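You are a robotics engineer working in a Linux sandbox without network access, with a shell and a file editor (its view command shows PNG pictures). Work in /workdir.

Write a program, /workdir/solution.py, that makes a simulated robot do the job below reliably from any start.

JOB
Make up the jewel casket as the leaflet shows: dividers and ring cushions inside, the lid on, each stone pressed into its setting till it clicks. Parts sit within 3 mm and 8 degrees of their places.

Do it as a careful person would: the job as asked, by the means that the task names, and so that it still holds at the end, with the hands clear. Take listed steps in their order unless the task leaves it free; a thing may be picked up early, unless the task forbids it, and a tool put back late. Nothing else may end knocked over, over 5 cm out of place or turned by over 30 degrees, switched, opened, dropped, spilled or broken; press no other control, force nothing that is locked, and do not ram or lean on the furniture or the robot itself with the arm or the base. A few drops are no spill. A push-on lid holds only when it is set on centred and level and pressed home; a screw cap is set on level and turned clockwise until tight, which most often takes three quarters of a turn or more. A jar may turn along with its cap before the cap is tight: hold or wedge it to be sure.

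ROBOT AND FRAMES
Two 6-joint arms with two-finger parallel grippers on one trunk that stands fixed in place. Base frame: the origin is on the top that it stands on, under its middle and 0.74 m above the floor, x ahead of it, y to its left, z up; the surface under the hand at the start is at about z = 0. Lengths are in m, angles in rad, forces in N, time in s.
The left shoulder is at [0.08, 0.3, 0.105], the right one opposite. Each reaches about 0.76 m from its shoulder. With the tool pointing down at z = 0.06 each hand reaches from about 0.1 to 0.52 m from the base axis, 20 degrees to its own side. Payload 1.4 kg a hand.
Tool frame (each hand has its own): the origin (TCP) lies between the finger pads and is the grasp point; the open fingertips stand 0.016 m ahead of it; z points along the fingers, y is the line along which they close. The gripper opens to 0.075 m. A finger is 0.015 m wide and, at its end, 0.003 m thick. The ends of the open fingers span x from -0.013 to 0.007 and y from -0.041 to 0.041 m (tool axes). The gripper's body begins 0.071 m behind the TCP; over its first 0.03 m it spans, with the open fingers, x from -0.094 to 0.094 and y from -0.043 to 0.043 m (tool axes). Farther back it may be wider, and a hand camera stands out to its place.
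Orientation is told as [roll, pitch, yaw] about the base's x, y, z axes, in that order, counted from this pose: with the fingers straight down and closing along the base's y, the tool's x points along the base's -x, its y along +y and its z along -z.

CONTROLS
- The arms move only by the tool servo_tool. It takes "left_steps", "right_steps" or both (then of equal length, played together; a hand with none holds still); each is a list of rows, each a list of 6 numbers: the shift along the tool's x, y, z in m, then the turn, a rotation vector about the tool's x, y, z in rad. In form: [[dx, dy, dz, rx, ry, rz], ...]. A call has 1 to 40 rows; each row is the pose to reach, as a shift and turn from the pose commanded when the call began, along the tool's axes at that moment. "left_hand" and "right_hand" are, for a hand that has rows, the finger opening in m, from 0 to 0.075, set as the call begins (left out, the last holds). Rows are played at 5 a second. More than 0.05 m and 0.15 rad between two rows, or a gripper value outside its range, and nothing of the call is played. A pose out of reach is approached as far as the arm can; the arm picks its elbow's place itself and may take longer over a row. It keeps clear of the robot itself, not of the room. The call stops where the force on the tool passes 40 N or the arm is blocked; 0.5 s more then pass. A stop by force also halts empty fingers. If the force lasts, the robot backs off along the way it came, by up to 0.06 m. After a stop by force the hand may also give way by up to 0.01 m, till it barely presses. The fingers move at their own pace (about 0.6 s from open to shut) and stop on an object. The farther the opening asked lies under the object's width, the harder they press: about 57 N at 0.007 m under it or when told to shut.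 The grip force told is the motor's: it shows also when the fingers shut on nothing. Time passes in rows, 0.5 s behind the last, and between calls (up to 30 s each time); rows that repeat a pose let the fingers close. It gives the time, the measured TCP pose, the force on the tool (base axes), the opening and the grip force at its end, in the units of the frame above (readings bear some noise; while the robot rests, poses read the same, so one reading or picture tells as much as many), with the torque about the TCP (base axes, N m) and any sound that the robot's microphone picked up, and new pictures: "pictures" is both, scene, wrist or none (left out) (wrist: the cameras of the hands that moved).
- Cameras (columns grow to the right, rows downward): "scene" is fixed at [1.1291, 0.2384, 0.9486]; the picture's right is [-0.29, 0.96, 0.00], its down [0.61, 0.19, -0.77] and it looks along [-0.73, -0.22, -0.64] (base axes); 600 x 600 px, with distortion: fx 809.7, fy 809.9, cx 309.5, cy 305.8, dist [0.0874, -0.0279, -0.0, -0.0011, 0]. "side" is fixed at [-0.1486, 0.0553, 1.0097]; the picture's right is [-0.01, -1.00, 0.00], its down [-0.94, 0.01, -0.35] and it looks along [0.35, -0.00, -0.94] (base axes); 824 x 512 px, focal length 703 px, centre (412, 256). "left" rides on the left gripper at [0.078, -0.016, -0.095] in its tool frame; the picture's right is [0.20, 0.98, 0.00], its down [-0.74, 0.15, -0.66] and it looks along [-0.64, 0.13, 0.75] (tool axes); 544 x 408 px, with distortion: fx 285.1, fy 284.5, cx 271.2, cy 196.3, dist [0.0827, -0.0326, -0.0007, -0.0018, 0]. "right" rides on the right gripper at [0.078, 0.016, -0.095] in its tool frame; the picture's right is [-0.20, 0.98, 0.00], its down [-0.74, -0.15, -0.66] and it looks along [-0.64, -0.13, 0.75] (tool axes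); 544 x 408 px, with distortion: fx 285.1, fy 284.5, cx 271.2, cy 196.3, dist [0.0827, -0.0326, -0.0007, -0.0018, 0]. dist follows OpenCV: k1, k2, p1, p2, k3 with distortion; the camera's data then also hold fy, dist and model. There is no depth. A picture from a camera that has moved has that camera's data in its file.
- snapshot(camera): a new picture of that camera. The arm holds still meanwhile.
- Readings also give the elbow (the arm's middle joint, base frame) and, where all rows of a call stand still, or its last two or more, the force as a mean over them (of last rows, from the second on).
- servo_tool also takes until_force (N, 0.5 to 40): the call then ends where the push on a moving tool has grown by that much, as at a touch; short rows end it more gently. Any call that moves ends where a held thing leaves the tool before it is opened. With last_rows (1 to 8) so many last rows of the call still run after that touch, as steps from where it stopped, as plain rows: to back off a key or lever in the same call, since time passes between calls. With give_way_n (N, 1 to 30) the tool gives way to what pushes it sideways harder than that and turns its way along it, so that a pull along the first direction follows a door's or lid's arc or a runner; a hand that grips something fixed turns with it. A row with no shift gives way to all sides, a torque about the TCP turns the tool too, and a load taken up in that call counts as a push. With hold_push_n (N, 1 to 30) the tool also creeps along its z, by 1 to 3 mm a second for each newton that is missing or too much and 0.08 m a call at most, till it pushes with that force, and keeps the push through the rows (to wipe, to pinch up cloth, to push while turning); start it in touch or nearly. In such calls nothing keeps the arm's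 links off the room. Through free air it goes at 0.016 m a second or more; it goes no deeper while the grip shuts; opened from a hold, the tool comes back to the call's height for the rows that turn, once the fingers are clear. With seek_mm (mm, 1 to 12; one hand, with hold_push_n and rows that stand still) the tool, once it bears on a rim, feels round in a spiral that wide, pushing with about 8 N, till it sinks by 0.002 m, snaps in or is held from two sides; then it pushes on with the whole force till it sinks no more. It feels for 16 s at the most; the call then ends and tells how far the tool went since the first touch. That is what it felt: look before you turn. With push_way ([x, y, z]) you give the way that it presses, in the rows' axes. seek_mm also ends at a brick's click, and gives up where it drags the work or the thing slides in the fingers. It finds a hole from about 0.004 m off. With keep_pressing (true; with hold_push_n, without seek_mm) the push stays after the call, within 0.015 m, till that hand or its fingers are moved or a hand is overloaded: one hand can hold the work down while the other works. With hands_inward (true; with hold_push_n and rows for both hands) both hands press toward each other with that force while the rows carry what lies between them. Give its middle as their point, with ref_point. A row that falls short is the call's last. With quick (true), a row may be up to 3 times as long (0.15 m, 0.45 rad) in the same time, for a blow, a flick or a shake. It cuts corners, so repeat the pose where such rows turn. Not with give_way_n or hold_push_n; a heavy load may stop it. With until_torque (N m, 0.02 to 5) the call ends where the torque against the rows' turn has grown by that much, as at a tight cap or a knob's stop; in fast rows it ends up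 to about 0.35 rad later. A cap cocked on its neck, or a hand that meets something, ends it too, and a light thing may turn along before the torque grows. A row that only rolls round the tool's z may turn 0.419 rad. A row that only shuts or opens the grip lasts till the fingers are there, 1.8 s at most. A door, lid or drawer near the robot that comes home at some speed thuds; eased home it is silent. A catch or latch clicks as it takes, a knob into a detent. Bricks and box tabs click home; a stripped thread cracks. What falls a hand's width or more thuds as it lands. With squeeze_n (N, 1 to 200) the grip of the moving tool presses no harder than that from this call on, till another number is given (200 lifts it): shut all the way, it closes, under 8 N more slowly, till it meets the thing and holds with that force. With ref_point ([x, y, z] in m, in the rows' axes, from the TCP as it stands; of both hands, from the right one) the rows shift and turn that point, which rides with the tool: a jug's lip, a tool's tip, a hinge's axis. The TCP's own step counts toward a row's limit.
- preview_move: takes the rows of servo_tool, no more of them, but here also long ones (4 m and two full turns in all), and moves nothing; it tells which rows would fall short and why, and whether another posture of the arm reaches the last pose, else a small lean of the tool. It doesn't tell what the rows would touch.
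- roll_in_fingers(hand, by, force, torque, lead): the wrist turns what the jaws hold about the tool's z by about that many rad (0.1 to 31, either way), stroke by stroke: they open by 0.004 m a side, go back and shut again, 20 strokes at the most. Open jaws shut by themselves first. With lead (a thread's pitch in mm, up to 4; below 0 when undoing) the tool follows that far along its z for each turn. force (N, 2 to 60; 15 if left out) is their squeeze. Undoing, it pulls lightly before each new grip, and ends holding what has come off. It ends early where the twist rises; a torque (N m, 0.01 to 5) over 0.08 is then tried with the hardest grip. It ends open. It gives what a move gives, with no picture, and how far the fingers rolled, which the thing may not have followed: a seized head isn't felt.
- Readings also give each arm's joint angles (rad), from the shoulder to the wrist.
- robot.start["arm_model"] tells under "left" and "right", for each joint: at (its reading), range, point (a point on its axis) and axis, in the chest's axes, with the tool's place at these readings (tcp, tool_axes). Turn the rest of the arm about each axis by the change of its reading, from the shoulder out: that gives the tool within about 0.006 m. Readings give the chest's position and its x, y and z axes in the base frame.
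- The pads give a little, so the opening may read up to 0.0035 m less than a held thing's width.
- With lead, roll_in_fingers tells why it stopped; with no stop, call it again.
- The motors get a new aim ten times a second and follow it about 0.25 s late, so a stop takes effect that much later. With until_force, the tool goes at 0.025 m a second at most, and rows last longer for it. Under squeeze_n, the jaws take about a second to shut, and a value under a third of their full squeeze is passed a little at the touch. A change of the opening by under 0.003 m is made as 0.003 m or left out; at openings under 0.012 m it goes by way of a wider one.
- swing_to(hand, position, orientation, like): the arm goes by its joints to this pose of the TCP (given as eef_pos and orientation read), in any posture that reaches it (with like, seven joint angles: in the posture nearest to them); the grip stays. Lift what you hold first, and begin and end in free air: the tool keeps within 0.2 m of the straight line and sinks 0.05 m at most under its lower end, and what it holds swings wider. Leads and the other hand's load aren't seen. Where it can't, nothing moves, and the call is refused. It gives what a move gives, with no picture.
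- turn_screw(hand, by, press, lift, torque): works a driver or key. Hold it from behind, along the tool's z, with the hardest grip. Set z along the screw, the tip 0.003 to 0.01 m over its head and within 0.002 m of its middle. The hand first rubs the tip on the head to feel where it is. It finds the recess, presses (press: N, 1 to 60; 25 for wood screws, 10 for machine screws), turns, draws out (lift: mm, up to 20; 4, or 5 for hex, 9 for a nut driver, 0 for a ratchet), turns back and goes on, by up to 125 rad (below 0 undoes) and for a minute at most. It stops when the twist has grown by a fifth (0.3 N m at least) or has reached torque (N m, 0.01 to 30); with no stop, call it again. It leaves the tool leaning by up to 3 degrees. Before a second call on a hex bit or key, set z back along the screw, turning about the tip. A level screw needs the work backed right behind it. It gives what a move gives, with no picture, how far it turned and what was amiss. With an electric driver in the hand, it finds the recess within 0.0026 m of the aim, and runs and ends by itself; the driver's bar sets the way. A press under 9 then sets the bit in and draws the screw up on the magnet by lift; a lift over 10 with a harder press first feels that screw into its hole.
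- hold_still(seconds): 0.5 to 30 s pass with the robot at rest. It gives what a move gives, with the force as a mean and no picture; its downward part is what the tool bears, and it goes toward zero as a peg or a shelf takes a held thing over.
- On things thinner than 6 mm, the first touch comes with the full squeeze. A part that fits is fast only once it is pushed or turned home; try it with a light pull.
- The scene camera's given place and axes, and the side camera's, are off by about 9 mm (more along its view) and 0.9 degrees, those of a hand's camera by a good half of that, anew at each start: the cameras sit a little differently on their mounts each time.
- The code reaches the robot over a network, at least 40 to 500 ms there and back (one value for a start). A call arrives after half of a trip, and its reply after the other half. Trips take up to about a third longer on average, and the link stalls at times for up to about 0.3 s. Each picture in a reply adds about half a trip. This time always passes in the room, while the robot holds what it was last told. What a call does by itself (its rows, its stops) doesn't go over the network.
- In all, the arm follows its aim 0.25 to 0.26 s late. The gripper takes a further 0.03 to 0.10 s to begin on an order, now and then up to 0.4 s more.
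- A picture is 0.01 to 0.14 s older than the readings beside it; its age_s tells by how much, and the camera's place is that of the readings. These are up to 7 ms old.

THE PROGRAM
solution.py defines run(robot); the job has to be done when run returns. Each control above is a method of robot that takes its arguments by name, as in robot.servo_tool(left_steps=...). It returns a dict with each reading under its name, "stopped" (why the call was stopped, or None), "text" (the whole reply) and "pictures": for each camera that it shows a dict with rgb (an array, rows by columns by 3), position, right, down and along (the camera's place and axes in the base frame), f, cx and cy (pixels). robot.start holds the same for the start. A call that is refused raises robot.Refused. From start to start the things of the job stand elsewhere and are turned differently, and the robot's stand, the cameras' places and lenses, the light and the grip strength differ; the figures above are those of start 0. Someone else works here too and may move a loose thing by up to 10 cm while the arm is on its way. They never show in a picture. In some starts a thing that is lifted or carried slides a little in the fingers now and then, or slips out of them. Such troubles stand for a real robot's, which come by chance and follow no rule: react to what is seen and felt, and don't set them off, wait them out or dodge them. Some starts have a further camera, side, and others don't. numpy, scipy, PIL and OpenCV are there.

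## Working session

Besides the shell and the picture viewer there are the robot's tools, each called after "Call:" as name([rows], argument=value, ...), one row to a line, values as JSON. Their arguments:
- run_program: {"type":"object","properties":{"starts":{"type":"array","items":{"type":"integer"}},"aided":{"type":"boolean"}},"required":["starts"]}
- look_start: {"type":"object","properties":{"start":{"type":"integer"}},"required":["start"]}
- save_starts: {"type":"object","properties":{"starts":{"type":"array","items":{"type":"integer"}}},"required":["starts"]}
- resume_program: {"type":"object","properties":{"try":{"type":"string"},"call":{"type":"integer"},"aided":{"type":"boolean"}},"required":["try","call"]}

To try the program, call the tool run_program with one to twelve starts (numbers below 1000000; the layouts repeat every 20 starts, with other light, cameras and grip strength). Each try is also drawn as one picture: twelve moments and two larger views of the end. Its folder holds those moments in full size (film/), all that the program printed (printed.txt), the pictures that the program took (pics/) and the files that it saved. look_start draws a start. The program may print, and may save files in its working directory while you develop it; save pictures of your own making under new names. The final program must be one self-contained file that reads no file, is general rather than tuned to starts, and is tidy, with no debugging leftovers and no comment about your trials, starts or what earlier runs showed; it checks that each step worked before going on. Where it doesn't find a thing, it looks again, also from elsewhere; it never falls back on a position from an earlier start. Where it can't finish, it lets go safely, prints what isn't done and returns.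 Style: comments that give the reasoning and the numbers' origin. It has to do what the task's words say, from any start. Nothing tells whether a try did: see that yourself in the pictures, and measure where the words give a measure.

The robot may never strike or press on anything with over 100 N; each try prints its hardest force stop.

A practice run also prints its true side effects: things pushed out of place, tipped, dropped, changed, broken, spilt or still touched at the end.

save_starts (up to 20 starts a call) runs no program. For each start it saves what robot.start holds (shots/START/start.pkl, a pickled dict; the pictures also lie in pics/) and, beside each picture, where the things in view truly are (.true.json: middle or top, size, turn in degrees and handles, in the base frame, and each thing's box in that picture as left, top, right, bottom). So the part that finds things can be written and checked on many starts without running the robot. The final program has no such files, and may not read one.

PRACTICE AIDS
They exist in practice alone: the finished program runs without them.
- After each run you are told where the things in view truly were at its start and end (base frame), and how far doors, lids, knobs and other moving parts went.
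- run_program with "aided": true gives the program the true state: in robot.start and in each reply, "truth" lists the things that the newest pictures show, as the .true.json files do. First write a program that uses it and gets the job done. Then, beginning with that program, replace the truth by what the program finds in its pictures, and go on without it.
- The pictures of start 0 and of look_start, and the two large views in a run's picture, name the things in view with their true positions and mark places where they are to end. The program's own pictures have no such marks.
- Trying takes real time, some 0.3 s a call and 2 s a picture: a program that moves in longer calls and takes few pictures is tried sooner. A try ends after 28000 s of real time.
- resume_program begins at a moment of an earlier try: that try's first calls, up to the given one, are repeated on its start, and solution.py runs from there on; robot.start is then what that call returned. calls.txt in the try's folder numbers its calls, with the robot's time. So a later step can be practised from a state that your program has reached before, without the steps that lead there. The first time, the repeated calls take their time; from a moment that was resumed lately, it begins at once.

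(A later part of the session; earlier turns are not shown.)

```bash
cd /workdir; cat src/10_shapes.py; cat src/30_model.py
```

```text
"""Makes up the jewel casket in the leaflet's order, guided by the two hand cameras.

The arms' readings are some degrees and millimetres off, while the parts fit to about half a
millimetre. So every picture is matched against the outlines of the bench, which calibrates
the arm that took it, and every part is steered by where it is seen to be.

All places are in the bench frame: its origin lies on the table under the middle of the
casket's wooden frame, x runs across the mat toward the leaflet, y along the mat toward the
dividers, z up. Poses are 4 x 4 matrices; a twist is a shift followed by a rotation vector.
"""
import collections
import contextlib
import copy
import itertools

import cv2
import numpy as np
from scipy.spatial.transform import Rotation

MM = 0.001
DEG = np.pi / 180
UP = np.array([0.0, 0.0, 1.0])


# ---------------------------------------------------------------- poses

def pose(position=(0, 0, 0), turn=(0, 0, 0)):
    """The pose with this position and rotation vector. Like the functions that follow, it also
    takes whole arrays of them."""
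    position, turn = np.broadcast_arrays(np.asarray(position, float), np.asarray(turn, float))
    matrix = np.zeros(turn.shape[:-1] + (4, 4))
    turns = Rotation.from_rotvec(turn.reshape(-1, 3).copy()).as_matrix()
    matrix[..., :3, :3] = turns.reshape(turn.shape + (3,))
    matrix[..., :3, 3], matrix[..., 3, 3] = position, 1
    return matrix


def from_twist(twist):
    return pose(twist[..., :3], twist[..., 3:])


def to_twist(matrix):
    shift = matrix[..., :3, 3]
    turn = Rotation.from_matrix(matrix[..., :3, :3].reshape(-1, 3, 3)).as_rotvec()
    return np.concatenate([shift, turn.reshape(shift.shape)], -1)


inverse = np.linalg.inv


def apply(matrix, points):
    shift = matrix[..., :3, 3] if np.ndim(points) == 1 else matrix[..., None, :3, 3]
    return np.asarray(points, float) @ matrix[..., :3, :3].swapaxes(-1, -2) + shift


def flat(x, y, z=0.0, yaw=0.0):
    """A level pose."""
    return pose((x, y, z), np.multiply.outer(yaw, UP))


def raised(matrix, height):
    return pose(np.multiply.outer(height, UP)) @ matrix


def yaw_of(matrix):
    return np.arctan2(matrix[..., 1, 0] - matrix[..., 0, 1], matrix[..., 0, 0] + matrix[..., 1, 1])


def level(place, height):
    return flat(*place[:2, 3], height, yaw_of(place))


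def tilt_of(matrix):
    return np.arccos(np.clip(matrix[..., 2, 2], -1, 1))


def angle_between(first, second):
    trace = (first[..., :3, :3] * second[..., :3, :3]).sum((-1, -2))
    return np.arccos(np.clip((trace - 1) / 2, -1, 1))


def length(vector):
    return np.linalg.norm(vector, axis=-1)


def unit(vector):
    return vector / (length(vector)[..., None] + 1e-12)


def distance_to_segment(points, start, end):
    way = end - start
    share = np.clip(((points - start) * way).sum(-1) / ((way * way).sum(-1) + 1e-12), 0, 1)
    return length(points - start - share[..., None] * way)


def spread(shift, turn):
    """The covariance of a twist from its standard deviations (numbers or triples)."""
    return np.diag(np.r_[np.broadcast_to(shift, 3), np.broadcast_to(turn, 3)] ** 2)


def carry_twist(matrix):
    """The 6 x 6 map of a small twist about a pose's own axes to one about its parent's."""
    turn, (x, y, z) = matrix[:3, :3], matrix[:3, 3]
    lever = np.array([[0, -z, y], [z, 0, -x], [-y, x, 0]])
    return np.block([[turn, lever @ turn], [np.zeros((3, 3)), turn]])


# ---------------------------------------------------------------- shapes
# Things are described as convex solids, given by their corners. The sizes (written in mm)
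# are those of the kit and of the gripper, measured by triangulation from the hand cameras.

def block(x0, x1, y0, y1, z0, z1):
    return np.array(list(itertools.product((x0, x1), (y0, y1), (z0, z1))), float) * MM


def oval(a, b, count=32):
    angle = np.arange(count) * 2 * np.pi / count
    return np.c_[a * np.cos(angle), b * np.sin(angle)]


def cut_square(half, cut):
    return np.array([[sx * (half - cut * k), sy * (half - cut * (1 - k))]
                     for sx in (-1, 1) for sy in (-1, 1) for k in (0, 1)])


def stack(*layers):
    """A solid through several outlines, each given with its height."""
    return np.vstack([np.c_[xy, np.full(len(xy), z)] for xy, z in layers]) * MM


def cabochon(a, b):
    """A stone with a straight girdle under a low dome."""
    layers = (1, 0), (1, 9.6), (0.9, 10.9), (0.7, 12.2), (0.4, 13.3), (0.1, 14)
    return stack(*[(oval(a * scale, b * scale, 20), z) for scale, z in layers])


def rounded_block(a, b, height, radius):
    eighth = unit(np.array(list(itertools.product((0, 1, 2), repeat=3)))[1:])
    corner = np.array([a, b, height / 2]) - radius + eighth * radius
    return np.vstack([corner * signs + UP * height / 2
                      for signs in itertools.product((-1, 1), repeat=3)]) * MM


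class Solid:
    """A convex solid, the colour cue that marks its outline, and how far off it can be seen."""

    def __init__(self, corners, cue, sight=0.35, fine=False):
        self.corners, self.cue, self.sight = corners, cue, sight
        self.fine = fine  # so thin that a wide search would take its neighbour for it


MAT_TOP = 12 * MM
MAT_HALF = np.array([124.5, 309.0]) * MM
MAT_COLOUR = np.array([72.0, 80.0, 74.0])
LEAFLET_HALF, LEAFLET_LENGTH, LEAFLET_LEAN = 0.21, 0.297, 26.5 * DEG  # an A3 sheet on an easel
RIM_TOP = 46 * MM
MAT = Solid(block(-124.8, 123.8, -309.3, 309.3, 11.99, 12), 'mat', sight=0.45)
FRAME = Solid(block(-58.2, 58.2, -80.3, 80.3, 12, 21.3), 'wood')
OPENING = Solid(block(-43.5, 43.5, -65.6, 65.6, 45.19, 45.2), 'lining')
RIBS = [Solid(corners, 'rib', sight=0.22, fine=True)
        for wall in (-1, 1) for side in (-1, 1) for corners in (
            block(side * 2, side * 4.5, wall * 63.8, wall * 61, 16, 37.7),
            block(wall * 41.7, wall * 38.9, -22 + side * 2, -22 + side * 4.5, 16, 37.7),
            block(wall * 41.7, wall * 38.9, 22 + side * 2, 22 + side * 4.5, 16, 37.7))]

# The finger as three cross-sections along the tool's z. Each has the corners front inside,
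# front outside, rear inside and rear outside, as (x, distance from the pad's face).
FINGER_SECTIONS = [
    (13.4, [(6.9, -0.1), (6.9, 2.9), (-4.5, -0.1), (-4.5, 0.9)]),
    (-6.6, [(7.0, 0.4), (5.3, 6.8), (-21.9, 0.15), (-21.9, 1.15)]),
    (-42.0, [(7.0, 2.8), (7.3, 18.7), (-55.7, 3.1), (-55.7, 4.1)]),
    (-66.0, [(8.0, 4.0), (8.0, 24.0), (-92.0, 4.0), (-92.0, 22.0)]),
]
FINGER_COLOUR = np.array([35.0, 32.0, 28.5])  # where the mat has the colour above
FINGERTIP = 14.5 * MM  # ahead of the TCP, found by touching the mat
HAND_BODY = np.array(  # the gripper's body, then the wrist behind it
    list(itertools.product(np.linspace(-94, 12, 8), np.linspace(-43, 43, 7), (-71, -105)))
    + list(itertools.product(np.linspace(-90, 0, 4), (-45, 0, 45), (-140, -180, -220)))) * MM
HAND_CAMERA = np.array(  # its housing and stalk, as counted from the lens
    list(itertools.product((0, 17, 35), (-18, 0, 18), (0, -19, -38)))
    + list(itertools.product((-25, -50), (-18, 18), (-15, -35)))) * MM
HAND_FACE = block(-94, 0, -60, 60, -72, -66)  # the part of the gripper's body that the camera sees


def finger_solids(gap):
    """Both fingers in the tool frame, each as three solids from the tip back."""
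    rings = [np.array([(x, y, z) for x, y in ring]) * MM + (0, gap / 2, 0)
             for z, ring in FINGER_SECTIONS]
    return [Solid(np.vstack(pair) * (1, side, 1), 'finger')
            for pair in zip(rings, rings[1:]) for side in (-1, 1)]


def hand_points(gap):
    """Points all over the hand, closest together at the fingertips, for finding collisions."""
    rings = np.array([[(x, y, z) for x, y in ring] for z, ring in FINGER_SECTIONS]) * MM
    rings[0, :, 2] = FINGERTIP
    points = []
    for level in (0, 0.15, 0.3, 0.5, 0.75, 1, 1.2, 1.45, 1.7, 2, 2.5, 3):
        k = min(int(level), 2)
        ring = rings[k] + (rings[k + 1] - rings[k]) * (level - k)
        points += [ring[:2] + (ring[2:] - ring[:2]) * share for share in np.linspace(0, 1, 5)]
    finger = np.vstack(points) + (0, gap / 2, 0)
    return np.vstack([finger, finger * (1, -1, 1), HAND_BODY])


class Obstacle:
    """An upright prism with half sizes (a, b) between two heights; round if b is None."""

    def __init__(self, place, a, b, bottom, top):
        self.into = inverse(place @ pose((0, 0, (bottom + top) / 2)))
        self.half, self.radius = ((0, 0), a) if b is None else ((a, b), 0)
        self.half_height = (top - bottom) / 2
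        self.top = apply(place, (0, 0, top))[2]

    def distance(self, points):
        local = np.abs(apply(self.into, points))
        x, y = local[..., 0] - self.half[0], local[..., 1] - self.half[1]
        aside = corner_distance(x, y) - self.radius
        return corner_distance(aside, local[..., 2] - self.half_height)

    def hides(self, points, eye, margin=-0.2 * MM):
        """Which points lie behind it, taken as a box and grown by the margin."""
        half = np.r_[np.add(self.half, self.radius), self.half_height] + margin
        start = apply(self.into, points)
        ray = apply(self.into, eye) - start + 1e-12
        low, high = (-half - start) / ray, (half - start) / ray
        enter, leave = np.minimum(low, high).max(-1), np.maximum(low, high).min(-1)
        return (leave > np.maximum(enter, 0)) & (enter < 1)


def box(place, a, b, bottom, top):
    """An obstacle with its sizes in mm."""
    return Obstacle(place, a * MM, b and b * MM, bottom * MM, top * MM)


def four_walls(place, a, b, thickness, top):
    """A hollow box that stands on the mat, with its outer half sizes in mm."""
    half = thickness / 2
    return [box(place @ flat(side * x * MM, side * y * MM), u, v, 12, top)
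            for side in (-1, 1) for x, y, u, v in ((a - half, 0, half, b), (0, b - half, a, half))]


CASKET_BOX = box(np.eye(4), 47, 69, 12, 46)
FRAME_BOX = box(np.eye(4), 58.2, 80.3, 12, 21.3)
FRAME_BARS = four_walls(np.eye(4), 58.2, 80.3, 11.2, 21.3)
MAT_BOX = box(np.eye(4), 124.5, 309.3, 0, 12)
TABLE_BOX = box(np.eye(4), 330, 600, -50, 0)


def corner_distance(x, y):
    """The signed distance from the quarter plane where both x and y are negative."""
    return np.hypot(np.maximum(x, 0), np.maximum(y, 0)) + np.minimum(np.maximum(x, y), 0)


def clearance(places, points, obstacles, enough=0.03):
    """For each pose, how near the points that it carries come to any obstacle."""
    places = np.reshape(places, (-1, 4, 4))
    room = np.full(len(places), enough)
    # Taken in small clusters, most points are ruled out by the distance of their middle.
    cells = np.unique(np.floor(points / 0.045), axis=0, return_inverse=True)[1].ravel()
    clusters = [points[cells == cell] for cell in range(cells.max() + 1)]
    middles = apply(places, [cluster.mean(0) for cluster in clusters])
    radii = np.array([length(cluster - cluster.mean(0)).max() for cluster in clusters])
    for obstacle in obstacles:
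        near = obstacle.distance(middles) - radii < room[:, None]
        for k in np.flatnonzero(near.any(0)):
            close = near[:, k]
            distance = obstacle.distance(apply(places[close], clusters[k])).min(1)
            room[close] = np.minimum(room[close], distance)
    return room


# ---------------------------------------------------------------- the arm's model

JOINTS = [0, 1, 3, 4, 5, 6]  # the readings list seven; the third does not exist on this arm
TOOL_DOWN = np.diag([-1.0, 1.0, -1.0])  # the tool's axes at roll, pitch and yaw 0


def tool_pose(position, yaw=0.0, pitch=0.0, roll=0.0):
    matrix = pose(position)
    matrix[:3, :3] = Rotation.from_euler('xyz', (roll, pitch, yaw)).as_matrix() @ TOOL_DOWN
    return matrix


class Chain:
    """An arm's nominal kinematics in the base frame, from robot.start['arm_model']."""

    def __init__(self, model, chest):
        self.axes = unit(np.array(model['axis'], float)[JOINTS])
        self.points = np.array(model['point'], float)[JOINTS] + chest
        self.zero = np.array(model['at'], float)[JOINTS]
        self.limits = np.array(model['range'], float)[JOINTS]
        self.tool = pose(np.array(model['tcp']) + chest)
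        self.tool[:3, :3] = Rotation.from_matrix(np.array(model['tool_axes']).T).as_matrix()

    def forward(self, angles):
        """The tool's pose, and each joint's axis and a point on it."""
        turns = pose(self.points, (angles - self.zero)[..., None] * self.axes) @ pose(-self.points)
        for k in range(1, 6):
            turns[..., k, :, :] = turns[..., k - 1, :, :] @ turns[..., k, :, :]
        axes = (turns[..., :3, :3] @ self.axes[..., None])[..., 0]
        points = (turns[..., :3, :3] @ self.points[..., None])[..., 0] + turns[..., :3, 3]
        return turns[..., 5, :, :] @ self.tool, axes, points

    def jacobian(self, angles):
        """The tool's pose, and how its shift and turn in the base frame follow each joint."""
        tool, axes, points = self.forward(angles)
        shifts = np.cross(axes, tool[..., None, :3, 3] - points)
        return tool, np.concatenate([shifts, axes], -1).swapaxes(-1, -2)

    def solve(self, targets, seed=None):
        """Joint angles for tool poses, elbow up and whatever the limits, and which were found."""
        shape, targets = targets.shape[:-2], targets.reshape(-1, 4, 4)
        angles = self._seed(targets) if seed is None else np.tile(seed, (len(targets), 1))
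        unsolved = np.arange(len(targets))
        for _ in range(20):
            tool, slope = self.jacobian(angles[unsolved])
            error = to_twist(targets[unsolved] @ inverse(tool))
            error[:, :3] = targets[unsolved, :3, 3] - tool[:, :3, 3]
            back = slope.swapaxes(1, 2)
            step = np.linalg.solve(back @ slope + 1e-5 * np.eye(6), back @ error[..., None])[..., 0]
            angles[unsolved] += step / np.maximum(np.abs(step).max(1, keepdims=True) / 0.4, 1)
            unsolved = unsolved[np.abs(error).max(1) > 1e-4]
            if not len(unsolved):
                break
        found = ~np.isin(np.arange(len(targets)), unsolved)
        return angles.reshape(shape + (6,)), found.reshape(shape)

    def _seed(self, targets):
        """A half-bent arm that points at the wrist's place, with the hand rolled to suit."""
        wrist = apply(targets, (-0.044, 0, -0.2)) - self.points[0]
        bearing = np.arctan2(wrist[:, 1], wrist[:, 0])
        roll = (yaw_of(targets[:, :3, :3] @ TOOL_DOWN) - bearing + np.pi) % (2 * np.pi) - np.pi
        angles = np.tile([0, 0.3, 1.6, 1.2, np.pi / 2, 0], (len(targets), 1))
        angles[:, 0] = bearing * np.sign(self.axes[0, 2])
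        angles[:, 5] = roll * np.sign(self.axes[5, 2])
        return angles

    def room(self, angles, skin, lens):
        """How far some points of the hand and its camera stay from the arm's own base plate,
        shoulder and upper arm. The robot ends a move where they would meet; the sizes are fitted
        to where preview_move says so, within about 6 mm."""
        tool, _, points = self.forward(angles)
        plate = self.points[0] * (1, 1, 0) + np.array([(0, -78, 22), (0, 78, 22)]) * MM
        shoulder, elbow = points[..., 1:2, :], points[..., 2:3, :]
        hand = apply(tool, np.vstack([skin, lens + np.array([4, 0, -15]) * MM]))
        thickness = np.r_[np.zeros(len(skin)), 19 * MM]
        return np.min([(distance_to_segment(hand, start, end) - thickness).min(-1) - radius * MM
                       for start, end, radius in ((*plate, 45), (shoulder, shoulder, 50),
                                                  (shoulder, elbow, 34))], 0)

    def apart(self, angles):
        """How much further than needed wrist and TCP stay from the other arm's first axis. The
        robot ends a move at about 0.11 m from the upper arm that stands there."""
        tool, _, points = self.forward(angles)
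        spots = np.concatenate([points[..., 3:, :], tool[..., None, :3, 3]], -2)
        return length(spots[..., :2] - self.points[0, :2] * (1, -1)).min(-1) - 0.13

    def load(self, angles):
        """The torque of the arm's own weight about each joint, from rough link masses in kg."""
        tool, axes, points = self.forward(angles)
        shoulder, elbow, pitch, yaw, roll = np.moveaxis(points, -2, 0)[1:]
        masses = [(1.15, (shoulder + elbow) / 2), (0.7, (elbow + pitch) / 2), (0.45, yaw),
                  (0.37, roll), (0.75, apply(tool, (-0.035, 0, -0.1)))]
        torque = np.zeros(np.shape(angles))
        for link, (mass, middle) in enumerate(masses, start=2):
            moment = np.cross(middle[..., None, :] - points[..., :link, :], -9.81 * mass * UP)
            torque[..., :link] += (axes[..., :link, :] * moment).sum(-1)
        return torque


class Calibration:
    """A Kalman filter for where the hand truly is, given the joint readings.

    Its 28 states are errors of: the arm's base (a twist), the joints' zeros, the hand on its
    flange (a twist), the stiffness of four joints, and what else holds only near the present
    posture. The spreads and the two tables below come from fitting these states to views of
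    the bench; they leave about 0.4 mm and 0.1 degrees.
    """

    BASE, ZEROS, FLANGE, FLEX, LOCAL = (slice(0, 6), slice(6, 12), slice(12, 18), slice(18, 22),
                                        slice(22, 28))
    FLEX_PER_NM = np.array([0, 0.07, 0.06, 0.48, 0.28, 0]) * DEG
    BACKLASH = np.array([0.1, 0.02, 0.01, 0.02, 0.05, 0.06]) * DEG
    LOCAL_SPREAD = np.array([0.08, 0.06, 0.08, 0.12, 0.12, 0.15]) * DEG

    def __init__(self, chain):
        self.chain = chain
        self.base = np.eye(4)
        self.state = np.zeros(28)
        self.covariance = np.diag(np.r_[
            np.array([30, 30, 5]) * MM, np.array([0.3, 0.7, 6]) * DEG,
            np.array([0.6, 0.9, 0.9, 2.5, 2.0, 2.2]) * DEG,
            np.array([0.6, 0.8, 1.0]) * MM, np.full(3, 0.3 * DEG),
            np.array([0.04, 0.1, 0.2, 0.25]) * DEG, self.LOCAL_SPREAD] ** 2)
        self.sense = np.zeros(6)  # the side of its backlash that each joint last drove on

    def travel(self, change):
        """The further the joints have turned, the less of the local errors still holds."""
        self.sense = np.clip(self.sense + change / 0.003, -1, 1)
        keep = np.ones(28)
        keep[self.LOCAL] = np.exp(-np.linalg.norm(change) / 0.8 - 0.01)
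        self.state *= keep
        self.covariance *= np.outer(keep, keep)
        self.covariance[self.LOCAL, self.LOCAL] += np.diag(
            (1 - keep[self.LOCAL] ** 2) * self.LOCAL_SPREAD ** 2)

    def _joint_errors(self, angles):
        flex = self.FLEX_PER_NM + np.r_[0, self.state[self.FLEX], 0]
        return (self.state[self.ZEROS] + self.state[self.LOCAL] - self.BACKLASH * self.sense
                + flex * self.chain.load(angles))

    def ends(self):
        return self.base @ from_twist(self.state[self.BASE]), from_twist(self.state[self.FLANGE])

    def tool(self, angles):
        """The true pose of the tool in the bench frame at these readings."""
        base, flange = self.ends()
        return base @ self.chain.forward(angles + self._joint_errors(angles))[0] @ flange

    def limits(self):
        """The lowest and the highest readings. The stated range binds both the readings, which
        the robot will not command beyond it, and the true angles, which meet a stop there."""
        low, high = self.chain.limits.T
        return low - np.minimum(self.state[self.ZEROS], 0), high - np.maximum(self.state[self.ZEROS], 0)

    def margin(self, angles):
        low, high = self.limits()
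        return np.minimum(angles - low, high - angles).min(-1)

    def angles_for(self, targets, seed=None):
        """The readings at which the tool truly has these poses, and how far the joints then are
        from their ends (-1 for a pose that is too far away)."""
        base, flange = self.ends()
        angles, found = self.chain.solve(inverse(base) @ targets @ inverse(flange), seed)
        angles = angles - self._joint_errors(angles - self.state[self.ZEROS])
        return angles, np.where(found, self.margin(angles), -1.0)

    def _slope(self, angles):
        """How each state moves the hand, as a twist in the bench frame."""
        base, _ = self.ends()
        tool, axes, points = self.chain.forward(angles + self._joint_errors(angles))
        joints = carry_twist(base) @ np.r_[np.cross(points, axes).T, axes.T]
        return np.hstack([carry_twist(base), joints, carry_twist(base @ tool),
                          (joints * self.chain.load(angles))[:, 1:5], joints])

    def doubt(self, angles):
        """The covariance of the hand's pose, as a twist in the bench frame."""
        slope = self._slope(angles)
        return slope @ self.covariance @ slope.T

    def correct(self, angles, fit):
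        """Takes in a fit of the bench that was made with the doubt above as its covariance.

        Where the bench seems shifted one way, the hand is off the other way. The fit has
        already weighed the picture against the prediction, so its result is passed on to the
        states in full.
        """
        slope = self._slope(angles)
        doubt = slope @ self.covariance @ slope.T
        gain = self.covariance @ slope.T @ np.linalg.inv(doubt)
        self.state -= gain @ to_twist(fit.place)
        self.covariance -= gain @ (doubt - fit.covariance) @ gain.T
```

```bash
cd /workdir; cat src/20_vision.py src/25_blobs.py; cat dev/build.sh dev/full.py dev/ed.py dev/tr.sh
```

```text
# ---------------------------------------------------------------- pictures

def log_ratio(rgb, first, second):
    """Colour ratios do not change with shade. The 6 keeps the grain of dark pixels small."""
    return np.log((rgb[..., first] + 6) / (rgb[..., second] + 6))


def redness(rgb):
    return log_ratio(rgb, 0, 1)


def blueness(rgb):
    return log_ratio(rgb, 2, 1)


def is_mat(rgb):
    return (redness(rgb) < 0.02) & (redness(rgb) > -0.3) & (np.abs(blueness(rgb) + 0.06) < 0.2)


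# For each cue: a measure that drops from inside an outline to outside, the least drop that
# counts as an edge, and a test of the colours found inside and outside.
CUES = {
    'mat': (lambda c: -redness(c), 0.1, lambda i, o: is_mat(i) & (redness(o) > 0.1)),
    'wood': (redness, 0.1, lambda i, o: is_mat(o) & (redness(i) > 0.1)),
    'lining': (lambda c: -c[..., 0] / 100, 0.15, lambda i, o: blueness(i) > 0.1),
    'rib': (lambda c: log_ratio(c, 0, 2), 0.12, lambda i, o: blueness(o) > 0.05),
    'finger': (lambda c: -np.log(c.mean(-1) + 6), 0.2, lambda i, o: i.mean(-1) < 130),
    'gold': (lambda c: -blueness(c) + redness(c) / 2, 0.1, lambda i, o: blueness(i) < -0.1),
    'divider': (lambda c: log_ratio(c, 0, 2), 0.15, lambda i, o: redness(i) > 0.15),
}


class View:
    """A picture from a hand's camera, with its lens and its pose in the bench frame."""

    def __init__(self, picture, gain):
        self.rgb = picture['rgb'].astype(np.float32) * gain.astype(np.float32)
        self.focal = np.array([picture['f'], picture.get('fy', picture['f'])])
        self.centre = np.array([picture['cx'], picture['cy']])
        self.dist = np.asarray(picture.get('dist', np.zeros(5)), float)
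        self.camera = np.eye(4)
        self.blocked = np.zeros(self.rgb.shape[:2], np.uint8)
        self.blobs = {}  # by colour, filled when first asked for

    @property
    def eye(self):
        return self.camera[:3, 3]

    def project(self, points):
        """Pixels of points, by OpenCV's lens model. Points far outside the view stay outside."""
        local = (np.asarray(points, float) - self.eye) @ self.camera[:3, :3]
        xy = local[..., :2] / np.maximum(local[..., 2:], 1e-3)
        x, y = xy[..., 0], xy[..., 1]
        k1, k2, p1, p2 = self.dist[:4]
        r2 = np.minimum(x * x + y * y, 2.0)
        radial = 1 + k1 * r2 + k2 * r2 * r2
        near = r2 < 2.0
        bent = np.stack([x * radial + near * (2 * p1 * x * y + p2 * (r2 + 2 * x * x)),
                         y * radial + near * (2 * p2 * x * y + p1 * (r2 + 2 * y * y))], -1)
        return np.clip(bent * self.focal + self.centre, -5000, 5000)

    def rays(self, pixels):
        """The directions in which the pixels look."""
        bent = ((np.asarray(pixels, float) - self.centre) / self.focal).reshape(-1, 1, 2)
        xy = cv2.undistortPoints(bent, np.eye(3), self.dist)[:, 0]
        return unit(np.c_[xy, np.ones(len(xy))] @ self.camera[:3, :3].T)

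    def shows(self, pixels, border=4):
        """Which pixels lie in the picture and clear of the hand and of what it holds."""
        rows, columns = self.blocked.shape
        u, v = np.round(pixels[..., 0]).astype(int), np.round(pixels[..., 1]).astype(int)
        inside = (u >= border) & (u < columns - border) & (v >= border) & (v < rows - border)
        return inside & (self.blocked[np.clip(v, 0, rows - 1), np.clip(u, 0, columns - 1)] == 0)

    def without(self, shapes, margin=4):
        """The same view with some convex shapes blocked out, and a margin of pixels round them."""
        other = copy.copy(self)
        other.blocked, other.blobs = self.blocked.copy(), {}
        for corners in shapes:
            hull = cv2.convexHull(np.round(self.project(corners)).astype(np.int32))
            cv2.fillConvexPoly(other.blocked, hull, 1)
            cv2.polylines(other.blocked, [hull], True, 1, 2 * margin)
        return other

    def sample(self, pixels):
        return cv2.remap(self.rgb, pixels.astype(np.float32), None, cv2.INTER_LINEAR,
                         borderMode=cv2.BORDER_REPLICATE)

    def plan(self, height, centre, half, step):
        """The picture laid on a level plane: colours, where they are valid, and their places."""
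        xs, ys = (centre[k] + np.arange(-half[k], half[k], step) for k in (0, 1))
        points = np.stack([*np.meshgrid(xs, ys, indexing='ij'),
                           np.full((len(xs), len(ys)), height)], -1)
        pixels = self.project(points)
        return self.sample(pixels), self.shows(pixels), points


def outline(corners, eye, spacing):
    """Points along the outline of a convex solid, a given angle apart as seen from the eye,
    and the outline's direction at each."""
    rays = corners - eye
    axis = unit(rays.mean(0))
    if (unit(rays) @ axis).min() < 0.2:  # a wide flat solid right under the eye
        axis = -UP
    across = unit(np.cross(axis, (0.36, 0.48, 0.8)))
    depth = np.maximum(rays @ axis, 1e-3)
    image = np.c_[rays @ across, rays @ np.cross(axis, across)] / depth[:, None]
    order = cv2.convexHull((image * 1000).astype(np.float32), returnPoints=False)[:, 0]
    start = corners[order]
    edge = np.roll(start, -1, 0) - start
    angle = np.linalg.norm(edge, axis=1) / np.linalg.norm(start + edge / 2 - eye, axis=1)
    travelled = np.r_[0, np.cumsum(angle)]
    marks = np.arange(spacing / 2, travelled[-1], spacing)
    k = np.searchsorted(travelled, marks) - 1
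    return start[k] + edge[k] * ((marks - travelled[k]) / angle[k])[:, None], unit(edge[k])


def find_edges(view, cue, pixels, normals, reach):
    """How far along each normal the cue's edge lies, in pixels, and where one was found."""
    measure, least, plausible = CUES[cue]
    steps = np.arange(-reach - 3, reach + 3.01, 0.5)
    line = pixels[:, None] + normals[:, None] * steps[:, None]
    along = normals[:, None, ::-1] * (1, -1)
    colours = sum(view.sample(line + along * k) for k in (-1, 0, 1)) / 3
    kernel = np.array([[1, 2, 2, 1, 0, -1, -2, -2, -1]]) / 6
    drop = cv2.filter2D(measure(colours).astype(np.float32), -1, kernel)[:, 6:-6]
    steps = steps[6:-6]
    best = (drop * (1 - 0.4 * (steps / (reach + 1)) ** 2)).argmax(1)
    index = np.arange(len(pixels))
    window = colours[index[:, None], best[:, None] + np.arange(13)]
    inner, outer = window[:, 1:4].mean(1), window[:, -4:-1].mean(1)
    # Blur mixes colours linearly, so the exact place is where their difference changes fastest.
    # Most of the common brightness is left out of it, since shadows lie along many edges.
    common = unit(unit(inner) + unit(outer))
    contrast = inner - outer - 0.7 * common * ((inner - outer) * common).sum(1, keepdims=True)
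    slope = np.maximum(-np.diff((window * contrast[:, None]).sum(2)), 0) ** 2
    slope *= np.hanning(14)[1:-1]
    offset = steps[best] + slope @ (np.arange(12) - 5.5) / 2 / (slope.sum(1) + 1e-9)
    found = (drop[index, best] > least) & (best > 0) & (best < len(steps) - 1)
    return offset, found & plausible(inner, outer)


def match_outline(view, solids, place, reach, hidden=None):
    """Matches the outlines of solids at a place. Gives the model's points, the pixels and normals
    of the edges found for them, and how many points were looked for."""
    eye = apply(inverse(place), view.eye)
    found, sought = [], 0
    for solid in solids:
        if solid.fine and reach > 4:
            continue
        size = np.ptp(solid.corners, axis=0).max()
        points, ways = outline(solid.corners, eye, (2.5 if size < 0.05 else 5) / view.focal[0])
        pixels = view.project(apply(place, points))
        keep = view.shows(pixels) & (np.linalg.norm(points - eye, axis=1) < solid.sight)
        if hidden is not None and keep.any():
            keep &= ~hidden(points, eye, solid)
        if not keep.any():
            continue
        points, ways, pixels = points[keep], ways[keep], pixels[keep]
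        normals = unit(view.project(apply(place, points + ways * 1e-4)) - pixels)[:, ::-1] * (1, -1)
        inward = view.project(apply(place, points + (solid.corners.mean(0) - points) * 1e-3))
        normals *= -np.sign(((inward - pixels) * normals).sum(1, keepdims=True))
        offset, good = find_edges(view, solid.cue, pixels, normals, reach)
        good &= view.shows(pixels + normals * offset[:, None])
        found.append((points[good], (pixels + normals * offset[:, None])[good], normals[good]))
        sought += len(points)
    if not found:
        return np.zeros((0, 3)), np.zeros((0, 2)), np.zeros((0, 2)), 0
    return (*(np.concatenate(column) for column in zip(*found)), sought)


class Fit:
    """The pose that lays the outlines of some solids on the edges in one or more views.

    The guess counts as a measurement with the given covariance. The search narrows from round
    to round (reaches, in pixels). With slack, each view may be off by about that distance.
    Results: place; information, what the edges alone tell of it; count, the number of points
    within a pixel of their edge; share, their part of all points looked for.
    """

    EDGE_NOISE = 0.8  # pixels; thrice the scatter, since neighbouring points err alike

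    def __init__(self, views, solids, guess, covariance, reaches, hidden=None, slack=0.0):
        size = 6 + 3 * len(views)
        prior = np.eye(size) / max(slack, 1e-6) ** 2
        prior[:6, :6] = np.linalg.inv(covariance)
        self.place, shifts = guess, np.zeros((len(views), 3))
        for reach in reaches:
            matches = [match_outline(view, solids, pose(shift) @ self.place, reach, hidden)
                       for view, shift in zip(views, shifts)]
            for _ in range(3):
                normal, gradient, errors = np.zeros((size, size)), np.zeros(size), []
                for k, (view, match) in enumerate(zip(views, matches)):
                    error, slope = self._linearise(view, pose(shifts[k]) @ self.place, *match[:3])
                    rows = np.zeros((len(error), size))
                    rows[:, :6] = slope
                    rows[:, 6 + 3 * k:9 + 3 * k] = slope[:, :3] @ self.place[:3, :3].T
                    weight = 1 / (1 + (error / (reach / 3)) ** 2) ** 2 / self.EDGE_NOISE ** 2
                    normal += rows.T @ (rows * weight[:, None])
                    gradient += rows.T @ (weight * error)
                    errors.append(error)
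                state = np.r_[to_twist(inverse(guess) @ self.place), shifts.ravel()]
                step = -np.linalg.solve(normal + prior, gradient + prior @ state)
                self.place = self.place @ from_twist(step[:6])
                shifts = shifts + step[6:].reshape(-1, 3)
        errors = np.abs(np.concatenate(errors))
        self.shifts = shifts
        self.information = normal[:6, :6]
        self.covariance = np.linalg.inv(normal + prior)[:6, :6]
        self.sought = sum(match[3] for match in matches)
        self.count = int((errors < 1).sum())
        self.share = self.count / max(self.sought, 1)
        self.quality = np.exp(-(errors / 0.7) ** 2).sum() / max(self.sought, 1)

    @staticmethod
    def _linearise(view, place, points, pixels, normals):
        """Each point's distance from its edge, and how that changes with a twist of the place."""
        world = apply(place, points)
        at = view.project(world)
        pull = np.stack([((view.project(world + 1e-5 * axis) - at) * normals).sum(1) / 1e-5
                         for axis in place[:3, :3].T], 1)
        return ((at - pixels) * normals).sum(1), np.c_[pull, np.cross(points, pull)]


def hidden_on_bench(points, eye, solid):
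    """The casket hides what lies behind it; its ribs show only through its opening."""
    if solid.cue == 'rib':
        share = (RIM_TOP - points[:, 2:]) / (eye[2] - points[:, 2:])
        return (np.abs(points + (eye - points) * share)[:, :2] > (41 * MM, 63 * MM)).any(1)
    if solid.corners[:, 2].max() > RIM_TOP - 1.5 * MM:
        return np.zeros(len(points), bool)
    return CASKET_BOX.hides(points, eye)


def hidden_on_fingers(points, eye, solid):
    """Only the fingers' long edges and tips are outlines, not the joints between the solids."""
    joints = np.array([z for z, _ in FINGER_SECTIONS[1:]]) * MM
    return (np.abs(points[:, 2:] - joints) < 1.5 * MM).any(1) | (points[:, 2] < -40 * MM)


def best_pattern_match(field, valid, pattern_at, yaws):
    """Slides turned patterns over a plan. Gives the best sum, its cell and its yaw."""
    field = np.where(valid, field, 0).astype(np.float32)
    best = (-np.inf, None, None)
    for yaw in yaws:
        score = cv2.filter2D(field, -1, pattern_at(yaw), borderType=cv2.BORDER_CONSTANT)
        cell = np.unravel_index(score.argmax(), score.shape)
        best = max(best, (float(score[cell]), cell, yaw), key=lambda entry: entry[0])
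    return best


def turned_grid(half, step, yaw):
    """The cells of a square pattern, in the axes of a thing turned by yaw."""
    ticks = np.arange(-round(half / step), round(half / step) + 1) * step
    x, y = np.meshgrid(ticks, ticks, indexing='ij')
    return x * np.cos(yaw) + y * np.sin(yaw), y * np.cos(yaw) - x * np.sin(yaw)


def is_lining(rgb):
    return (blueness(rgb) > 0.22) & (redness(rgb) < 0.05) & (redness(rgb) > -0.45)


def spot_casket(view, centre):
    """Where the blue inside of the casket lies in a view: its pose and the share of it seen."""
    step = 3 * MM
    colours, valid, points = view.plan(RIM_TOP, centre, (0.25, 0.45), step)

    def pattern(yaw):
        x, y = turned_grid(0.095, step, yaw)
        distance = np.maximum(np.abs(x) - 43 * MM, np.abs(y) - 65 * MM)
        return np.where(distance < 0, 1, np.where(distance < 15 * MM, -1, 0)).astype(np.float32)

    score, cell, yaw = best_pattern_match(is_lining(colours) - 0.3, valid, pattern,
                                          np.arange(-32, 33, 4) * DEG)
    x, y = turned_grid(0.095, step, yaw)
    inside = ((np.abs(x) < 43 * MM) & (np.abs(y) < 65 * MM)).astype(np.float32)
    blue = cv2.filter2D((is_lining(colours) & valid).astype(np.float32), -1, inside / inside.sum())
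    return flat(*points[cell][:2], 0, yaw), blue[cell]


def spot_leaflet(views):
    """The pose of the leaflet's foot: a line of its width with wood before it and paper behind."""
    step, wood = 2 * MM, 0
    for view in views:
        colours, valid, points = view.plan(0, (0.19, 0), (0.07, 0.42), step)
        valid &= (length(points - view.eye) < 0.5) & ~CASKET_BOX.hides(points, view.eye)
        wood = wood + valid * np.clip((log_ratio(colours, 0, 2) - 0.28) / 0.12, -1, 1)

    def pattern(yaw):
        x, y = turned_grid(0.235, step, yaw)
        paper = (x > 0) & (np.abs(y) < LEAFLET_HALF)
        return (np.where(paper, -1, 1) * (np.abs(x) < 8 * MM)).astype(np.float32)

    _, cell, yaw = best_pattern_match(wood, True, pattern, np.arange(-15, 15.1, 1) * DEG)
    return flat(*points[cell][:2], 0, yaw)


# ---------------------------------------------------------------- stones and cushions in pictures

# For each colour: its typical redness and blueness once the picture is balanced on the mat, the
# mix of the two that sets it off best from both mat and table, and a loose test that also takes in
# the sides that mirror the table or are pale with sheen.
COLOURS = {
    'turquoise': ((-0.8, 0.0), (-1, 0), lambda red, blue: (red < -0.25) & (blue < 0.25)),
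    'lapis': ((-0.25, 0.75), (-1, 3), lambda red, blue: blue > 0.08 + np.maximum(-red, 0) / 2),
    'amethyst': ((0.38, 0.6), (2, 3), lambda red, blue: (blue > 0.08) & (red > 0)),
    'carnelian': ((0.76, -0.62), (5, -4), lambda red, blue: (red > 0.6) & (blue < -0.2)),
    'cushion': ((0.7, 0.05), (1, 1),
                lambda red, blue: (red + blue > 0.17) & (red > 0.12) & (np.abs(blue + 0.06) < 0.32)),
}


def chroma(rgb):
    return np.stack([redness(rgb), blueness(rgb)], -1)


def colour_cue(mix):
    return lambda c: chroma(c) @ unit(np.array(mix)), 0.08, lambda inner, outer: True


CUES.update({name: colour_cue(mix) for name, (_, mix, _) in COLOURS.items()})


class Blob:
    """A patch of one colour, kept as the planes through the eye that touch it all round.
    The convex thing behind the patch touches each of these planes too."""

    WAYS = oval(1, 1, 36)

    def __init__(self, view, colour, pixels, vivid):
        self.view, self.eye = view, view.eye
        self.vivid = vivid  # whether its colour leaves no doubt; glare can bleach it
        self.fill = len(pixels) / (cv2.contourArea(cv2.convexHull(pixels.astype(np.int32))) + 1)
        # The outermost pixels in each direction are moved onto the exact edge.
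        lead = pixels @ self.WAYS.T
        weight = np.exp(2 * (lead - lead.max(0)))
        rim = weight.T @ pixels / weight.sum(0)[:, None]
        rim += self.WAYS * (lead.max(0) - (rim * self.WAYS).sum(1))[:, None]
        offset, found = find_edges(view, colour, rim, self.WAYS, 2.5)
        rim += self.WAYS * np.where(found, offset, 0)[:, None]
        rays = view.rays(rim)
        self.ray = unit(rays.mean(0))
        self.radius = length(rays - self.ray).mean()  # as an angle
        normals = unit(np.cross(rays, view.rays(rim + self.WAYS[:, ::-1] * (1, -1))))
        normals *= np.sign(((rays - self.ray) * normals).sum(1, keepdims=True))
        clear = found & view.shows(rim[:, None] + oval(1.5, 1.5, 4), 2).all(1)
        self.rays, self.normals = rays[clear], normals[clear]

    def before(self, obstacles, middle):
        """The blob without the planes where its patch ends at something that stands before it."""
        points = self.eye + self.rays * length(middle - self.eye)
        clear = np.ones(len(points), bool)
        for obstacle in obstacles:
            if obstacle.top > middle[2]:
                clear &= ~obstacle.hides(points, self.eye, 1.5 * MM)
        other = copy.copy(self)
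        other.rays, other.normals = self.rays[clear], self.normals[clear]
        return other

    def at_height(self, height):
        return self.eye + self.ray * (height - self.eye[2]) / self.ray[2]

    def miss(self, point):
        """How far the patch's middle lies beside a point."""
        return length(np.cross(point - self.eye, self.ray))

    @property
    def whole(self):
        return len(self.normals) / len(self.WAYS)


def find_blobs(view, colour):
    if colour in view.blobs:
        return view.blobs[colour]
    typical, _, test = COLOURS[colour]
    tints = chroma(cv2.GaussianBlur(view.rgb, (0, 0), 0.7))
    mask = (test(tints[..., 0], tints[..., 1]) & (view.blocked == 0)).astype(np.uint8)
    square = np.ones((3, 3), np.uint8)
    mask = cv2.morphologyEx(mask, cv2.MORPH_OPEN, square)
    count, labels = cv2.connectedComponents(cv2.dilate(mask, square))  # bridges the cushion's slit
    labels *= mask
    blobs = view.blobs[colour] = []
    for label in np.flatnonzero(np.bincount(labels.ravel(), minlength=count)[1:] >= 30) + 1:
        pixels = np.argwhere(labels == label)
        vivid = length(np.median(tints[tuple(pixels.T)], axis=0) - typical) < 0.38
        blobs.append(Blob(view, colour, pixels[:, ::-1].astype(float), vivid))
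    return blobs


def crossing(blobs, near):
    """The point that best lies behind the middles of all blobs; along a single one, near decides."""
    across = np.array([np.eye(3) - np.outer(blob.ray, blob.ray) for blob in blobs])
    pull = sum(part @ (blob.eye - near) for part, blob in zip(across, blobs))
    return near + np.linalg.solve(across.sum(0) + 0.01 * np.eye(3), pull)


def fit_blobs(corners, blobs, guesses, covariance, floors=None):
    """Moves a convex shape from each guess until it touches the planes of some blobs.

    Each guess also counts as a measurement, with the covariance of a shift of the shape's middle
    and of a turn about it, both along the bench's axes.
    Each patch may be swollen or shrunk by blur, and each view but the last, which is the one that
    the arm steers by, shifted by about 0.7 mm. Given the heights of some floors, the shape's
    lowest corner is drawn to the nearest one.
    Gives the poses and their costs (robust sums of squared errors, in standard deviations).
    """
    normals = np.vstack([blob.normals for blob in blobs])
    eyes = np.vstack([np.tile(blob.eye, (len(blob.normals), 1)) for blob in blobs])
    owner = np.repeat(np.eye(len(blobs)), [len(blob.normals) for blob in blobs], axis=0)
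    pixel = np.linalg.norm(guesses[0][:3, 3] - eyes, axis=1) / 285
    nuisance = np.hstack([owner[:, :-1] * column[:, None] * 0.7 * MM for column in normals.T]
                         + [owner * pixel[:, None] / 3])
    # Glossy rims mirror what is behind them, so patches come out small: by half a pixel on top,
    # and by more, and less evenly, on the underside.
    under = np.clip(0.3 - 2 * normals[:, 2], 0, 1)
    noise = (0.5 + 0.7 * under) * pixel
    heights = (normals * eyes).sum(1) + (0.5 + 0.6 * under) * pixel
    if floors is not None:  # one more plane, which no view's errors affect
        normals, noise, heights = np.vstack([normals, -UP]), np.r_[noise, 0.4 * MM], np.r_[heights, 0]
        nuisance = np.vstack([nuisance, np.zeros(nuisance.shape[1])])
    prior = np.eye(6 + nuisance.shape[1])
    prior[:6, :6] = np.linalg.inv(covariance)
    guesses = np.array(guesses)
    state, middle = np.zeros((len(guesses), len(prior))), corners.mean(0)
    for width in (8, 6, 4, 3, 2, 2, 2, 2, 2):
        places = pose(turn=state[:, 3:6]) @ guesses
        middles = apply(guesses, middle) + state[:, :3]
        places[:, :3, 3] += middles - apply(places, middle)
        arms = (corners - middle) @ places[:, :3, :3].swapaxes(1, 2)
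        lead = normals @ arms.swapaxes(1, 2)
        # A softened maximum, so that the touching point glides along faces and does not jump.
        touch = np.exp((lead - lead.max(2, keepdims=True)) / (0.15 * MM))
        touch = touch @ arms / touch.sum(2, keepdims=True)
        error = lead.max(2) + middles @ normals.T - heights + state[:, 6:] @ nuisance.T
        if floors is not None:
            gaps = error[:, -1:] + floors
            error[:, -1] = np.take_along_axis(gaps, np.abs(gaps).argmin(1)[:, None], 1)[:, 0]
        slope = np.concatenate([np.broadcast_to(normals, touch.shape), np.cross(touch, normals),
                                np.broadcast_to(nuisance, (len(state), *nuisance.shape))], 2)
        ratio = (error / noise / width) ** 2
        costs = width ** 2 * np.log1p(ratio).sum(1) + ((state @ prior) * state).sum(1)
        pull = (slope / (noise ** 2 * (1 + ratio))[..., None]).transpose(0, 2, 1)
        state -= np.linalg.solve(pull @ slope + prior,
                                 pull @ error[..., None] + (state @ prior)[..., None])[..., 0]
    return places, costs
#!/bin/bash
# usage: build.sh [dev tail file]; none -> final
cd /workdir
if [ -z "$1" ]; then cat src/[0-9]*.py | grep -v '  #D$' > solution.py; else cat src/[0-9]*.py dev/trace.py dev/$1.py > solution.py; fi
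python3 -m py_compile solution.py && wc -l solution.py
experiment=_run
def sub(path, old, new):
    path='/workdir/src/'+[f for f in __import__('os').listdir('/workdir/src') if f.startswith(str(path))][0] if not str(path).startswith('/') else path
    s=open(path).read()
    assert s.count(old)==1, (s.count(old), path, old[:70])
    open(path,'w').write(s.replace(old,new))
def between(path, start, end, new):
    """replace from start marker up to (not including) end marker"""
    path='/workdir/src/'+[f for f in __import__('os').listdir('/workdir/src') if f.startswith(str(path))][0] if not str(path).startswith('/') else path
    s=open(path).read()
    assert s.count(start)==1, (s.count(start), start)
    a=s.index(start); b=s.index(end,a+len(start)) if end else len(s)
    open(path,'w').write(s[:a]+new+s[b:])
#!/bin/bash
# tr.sh RUN [from to] [level]: level 0 = steps only, 1 = + looks, 2 = everything
f=/workdir/runs/$1/trace.txt; a=${2:-0}; b=${3:-99999}; l=${4:-0}
awk -v a=$a -v b=$b -v l=$l '{n=$1+0; if(n<a||n>b) next; s=substr($0,6); match(s,/^ */); d=RLENGTH; if(l==0&&d>=4) next; if(l==1&&(d>=6||s~/track|casket lid/)) next; print}' $f | sed 's/  */ /g; s/\[ /[/g; s/ aside=\[0.0 0.0 0.0\]//; s/stopped=None //' | cut -c1-190
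```

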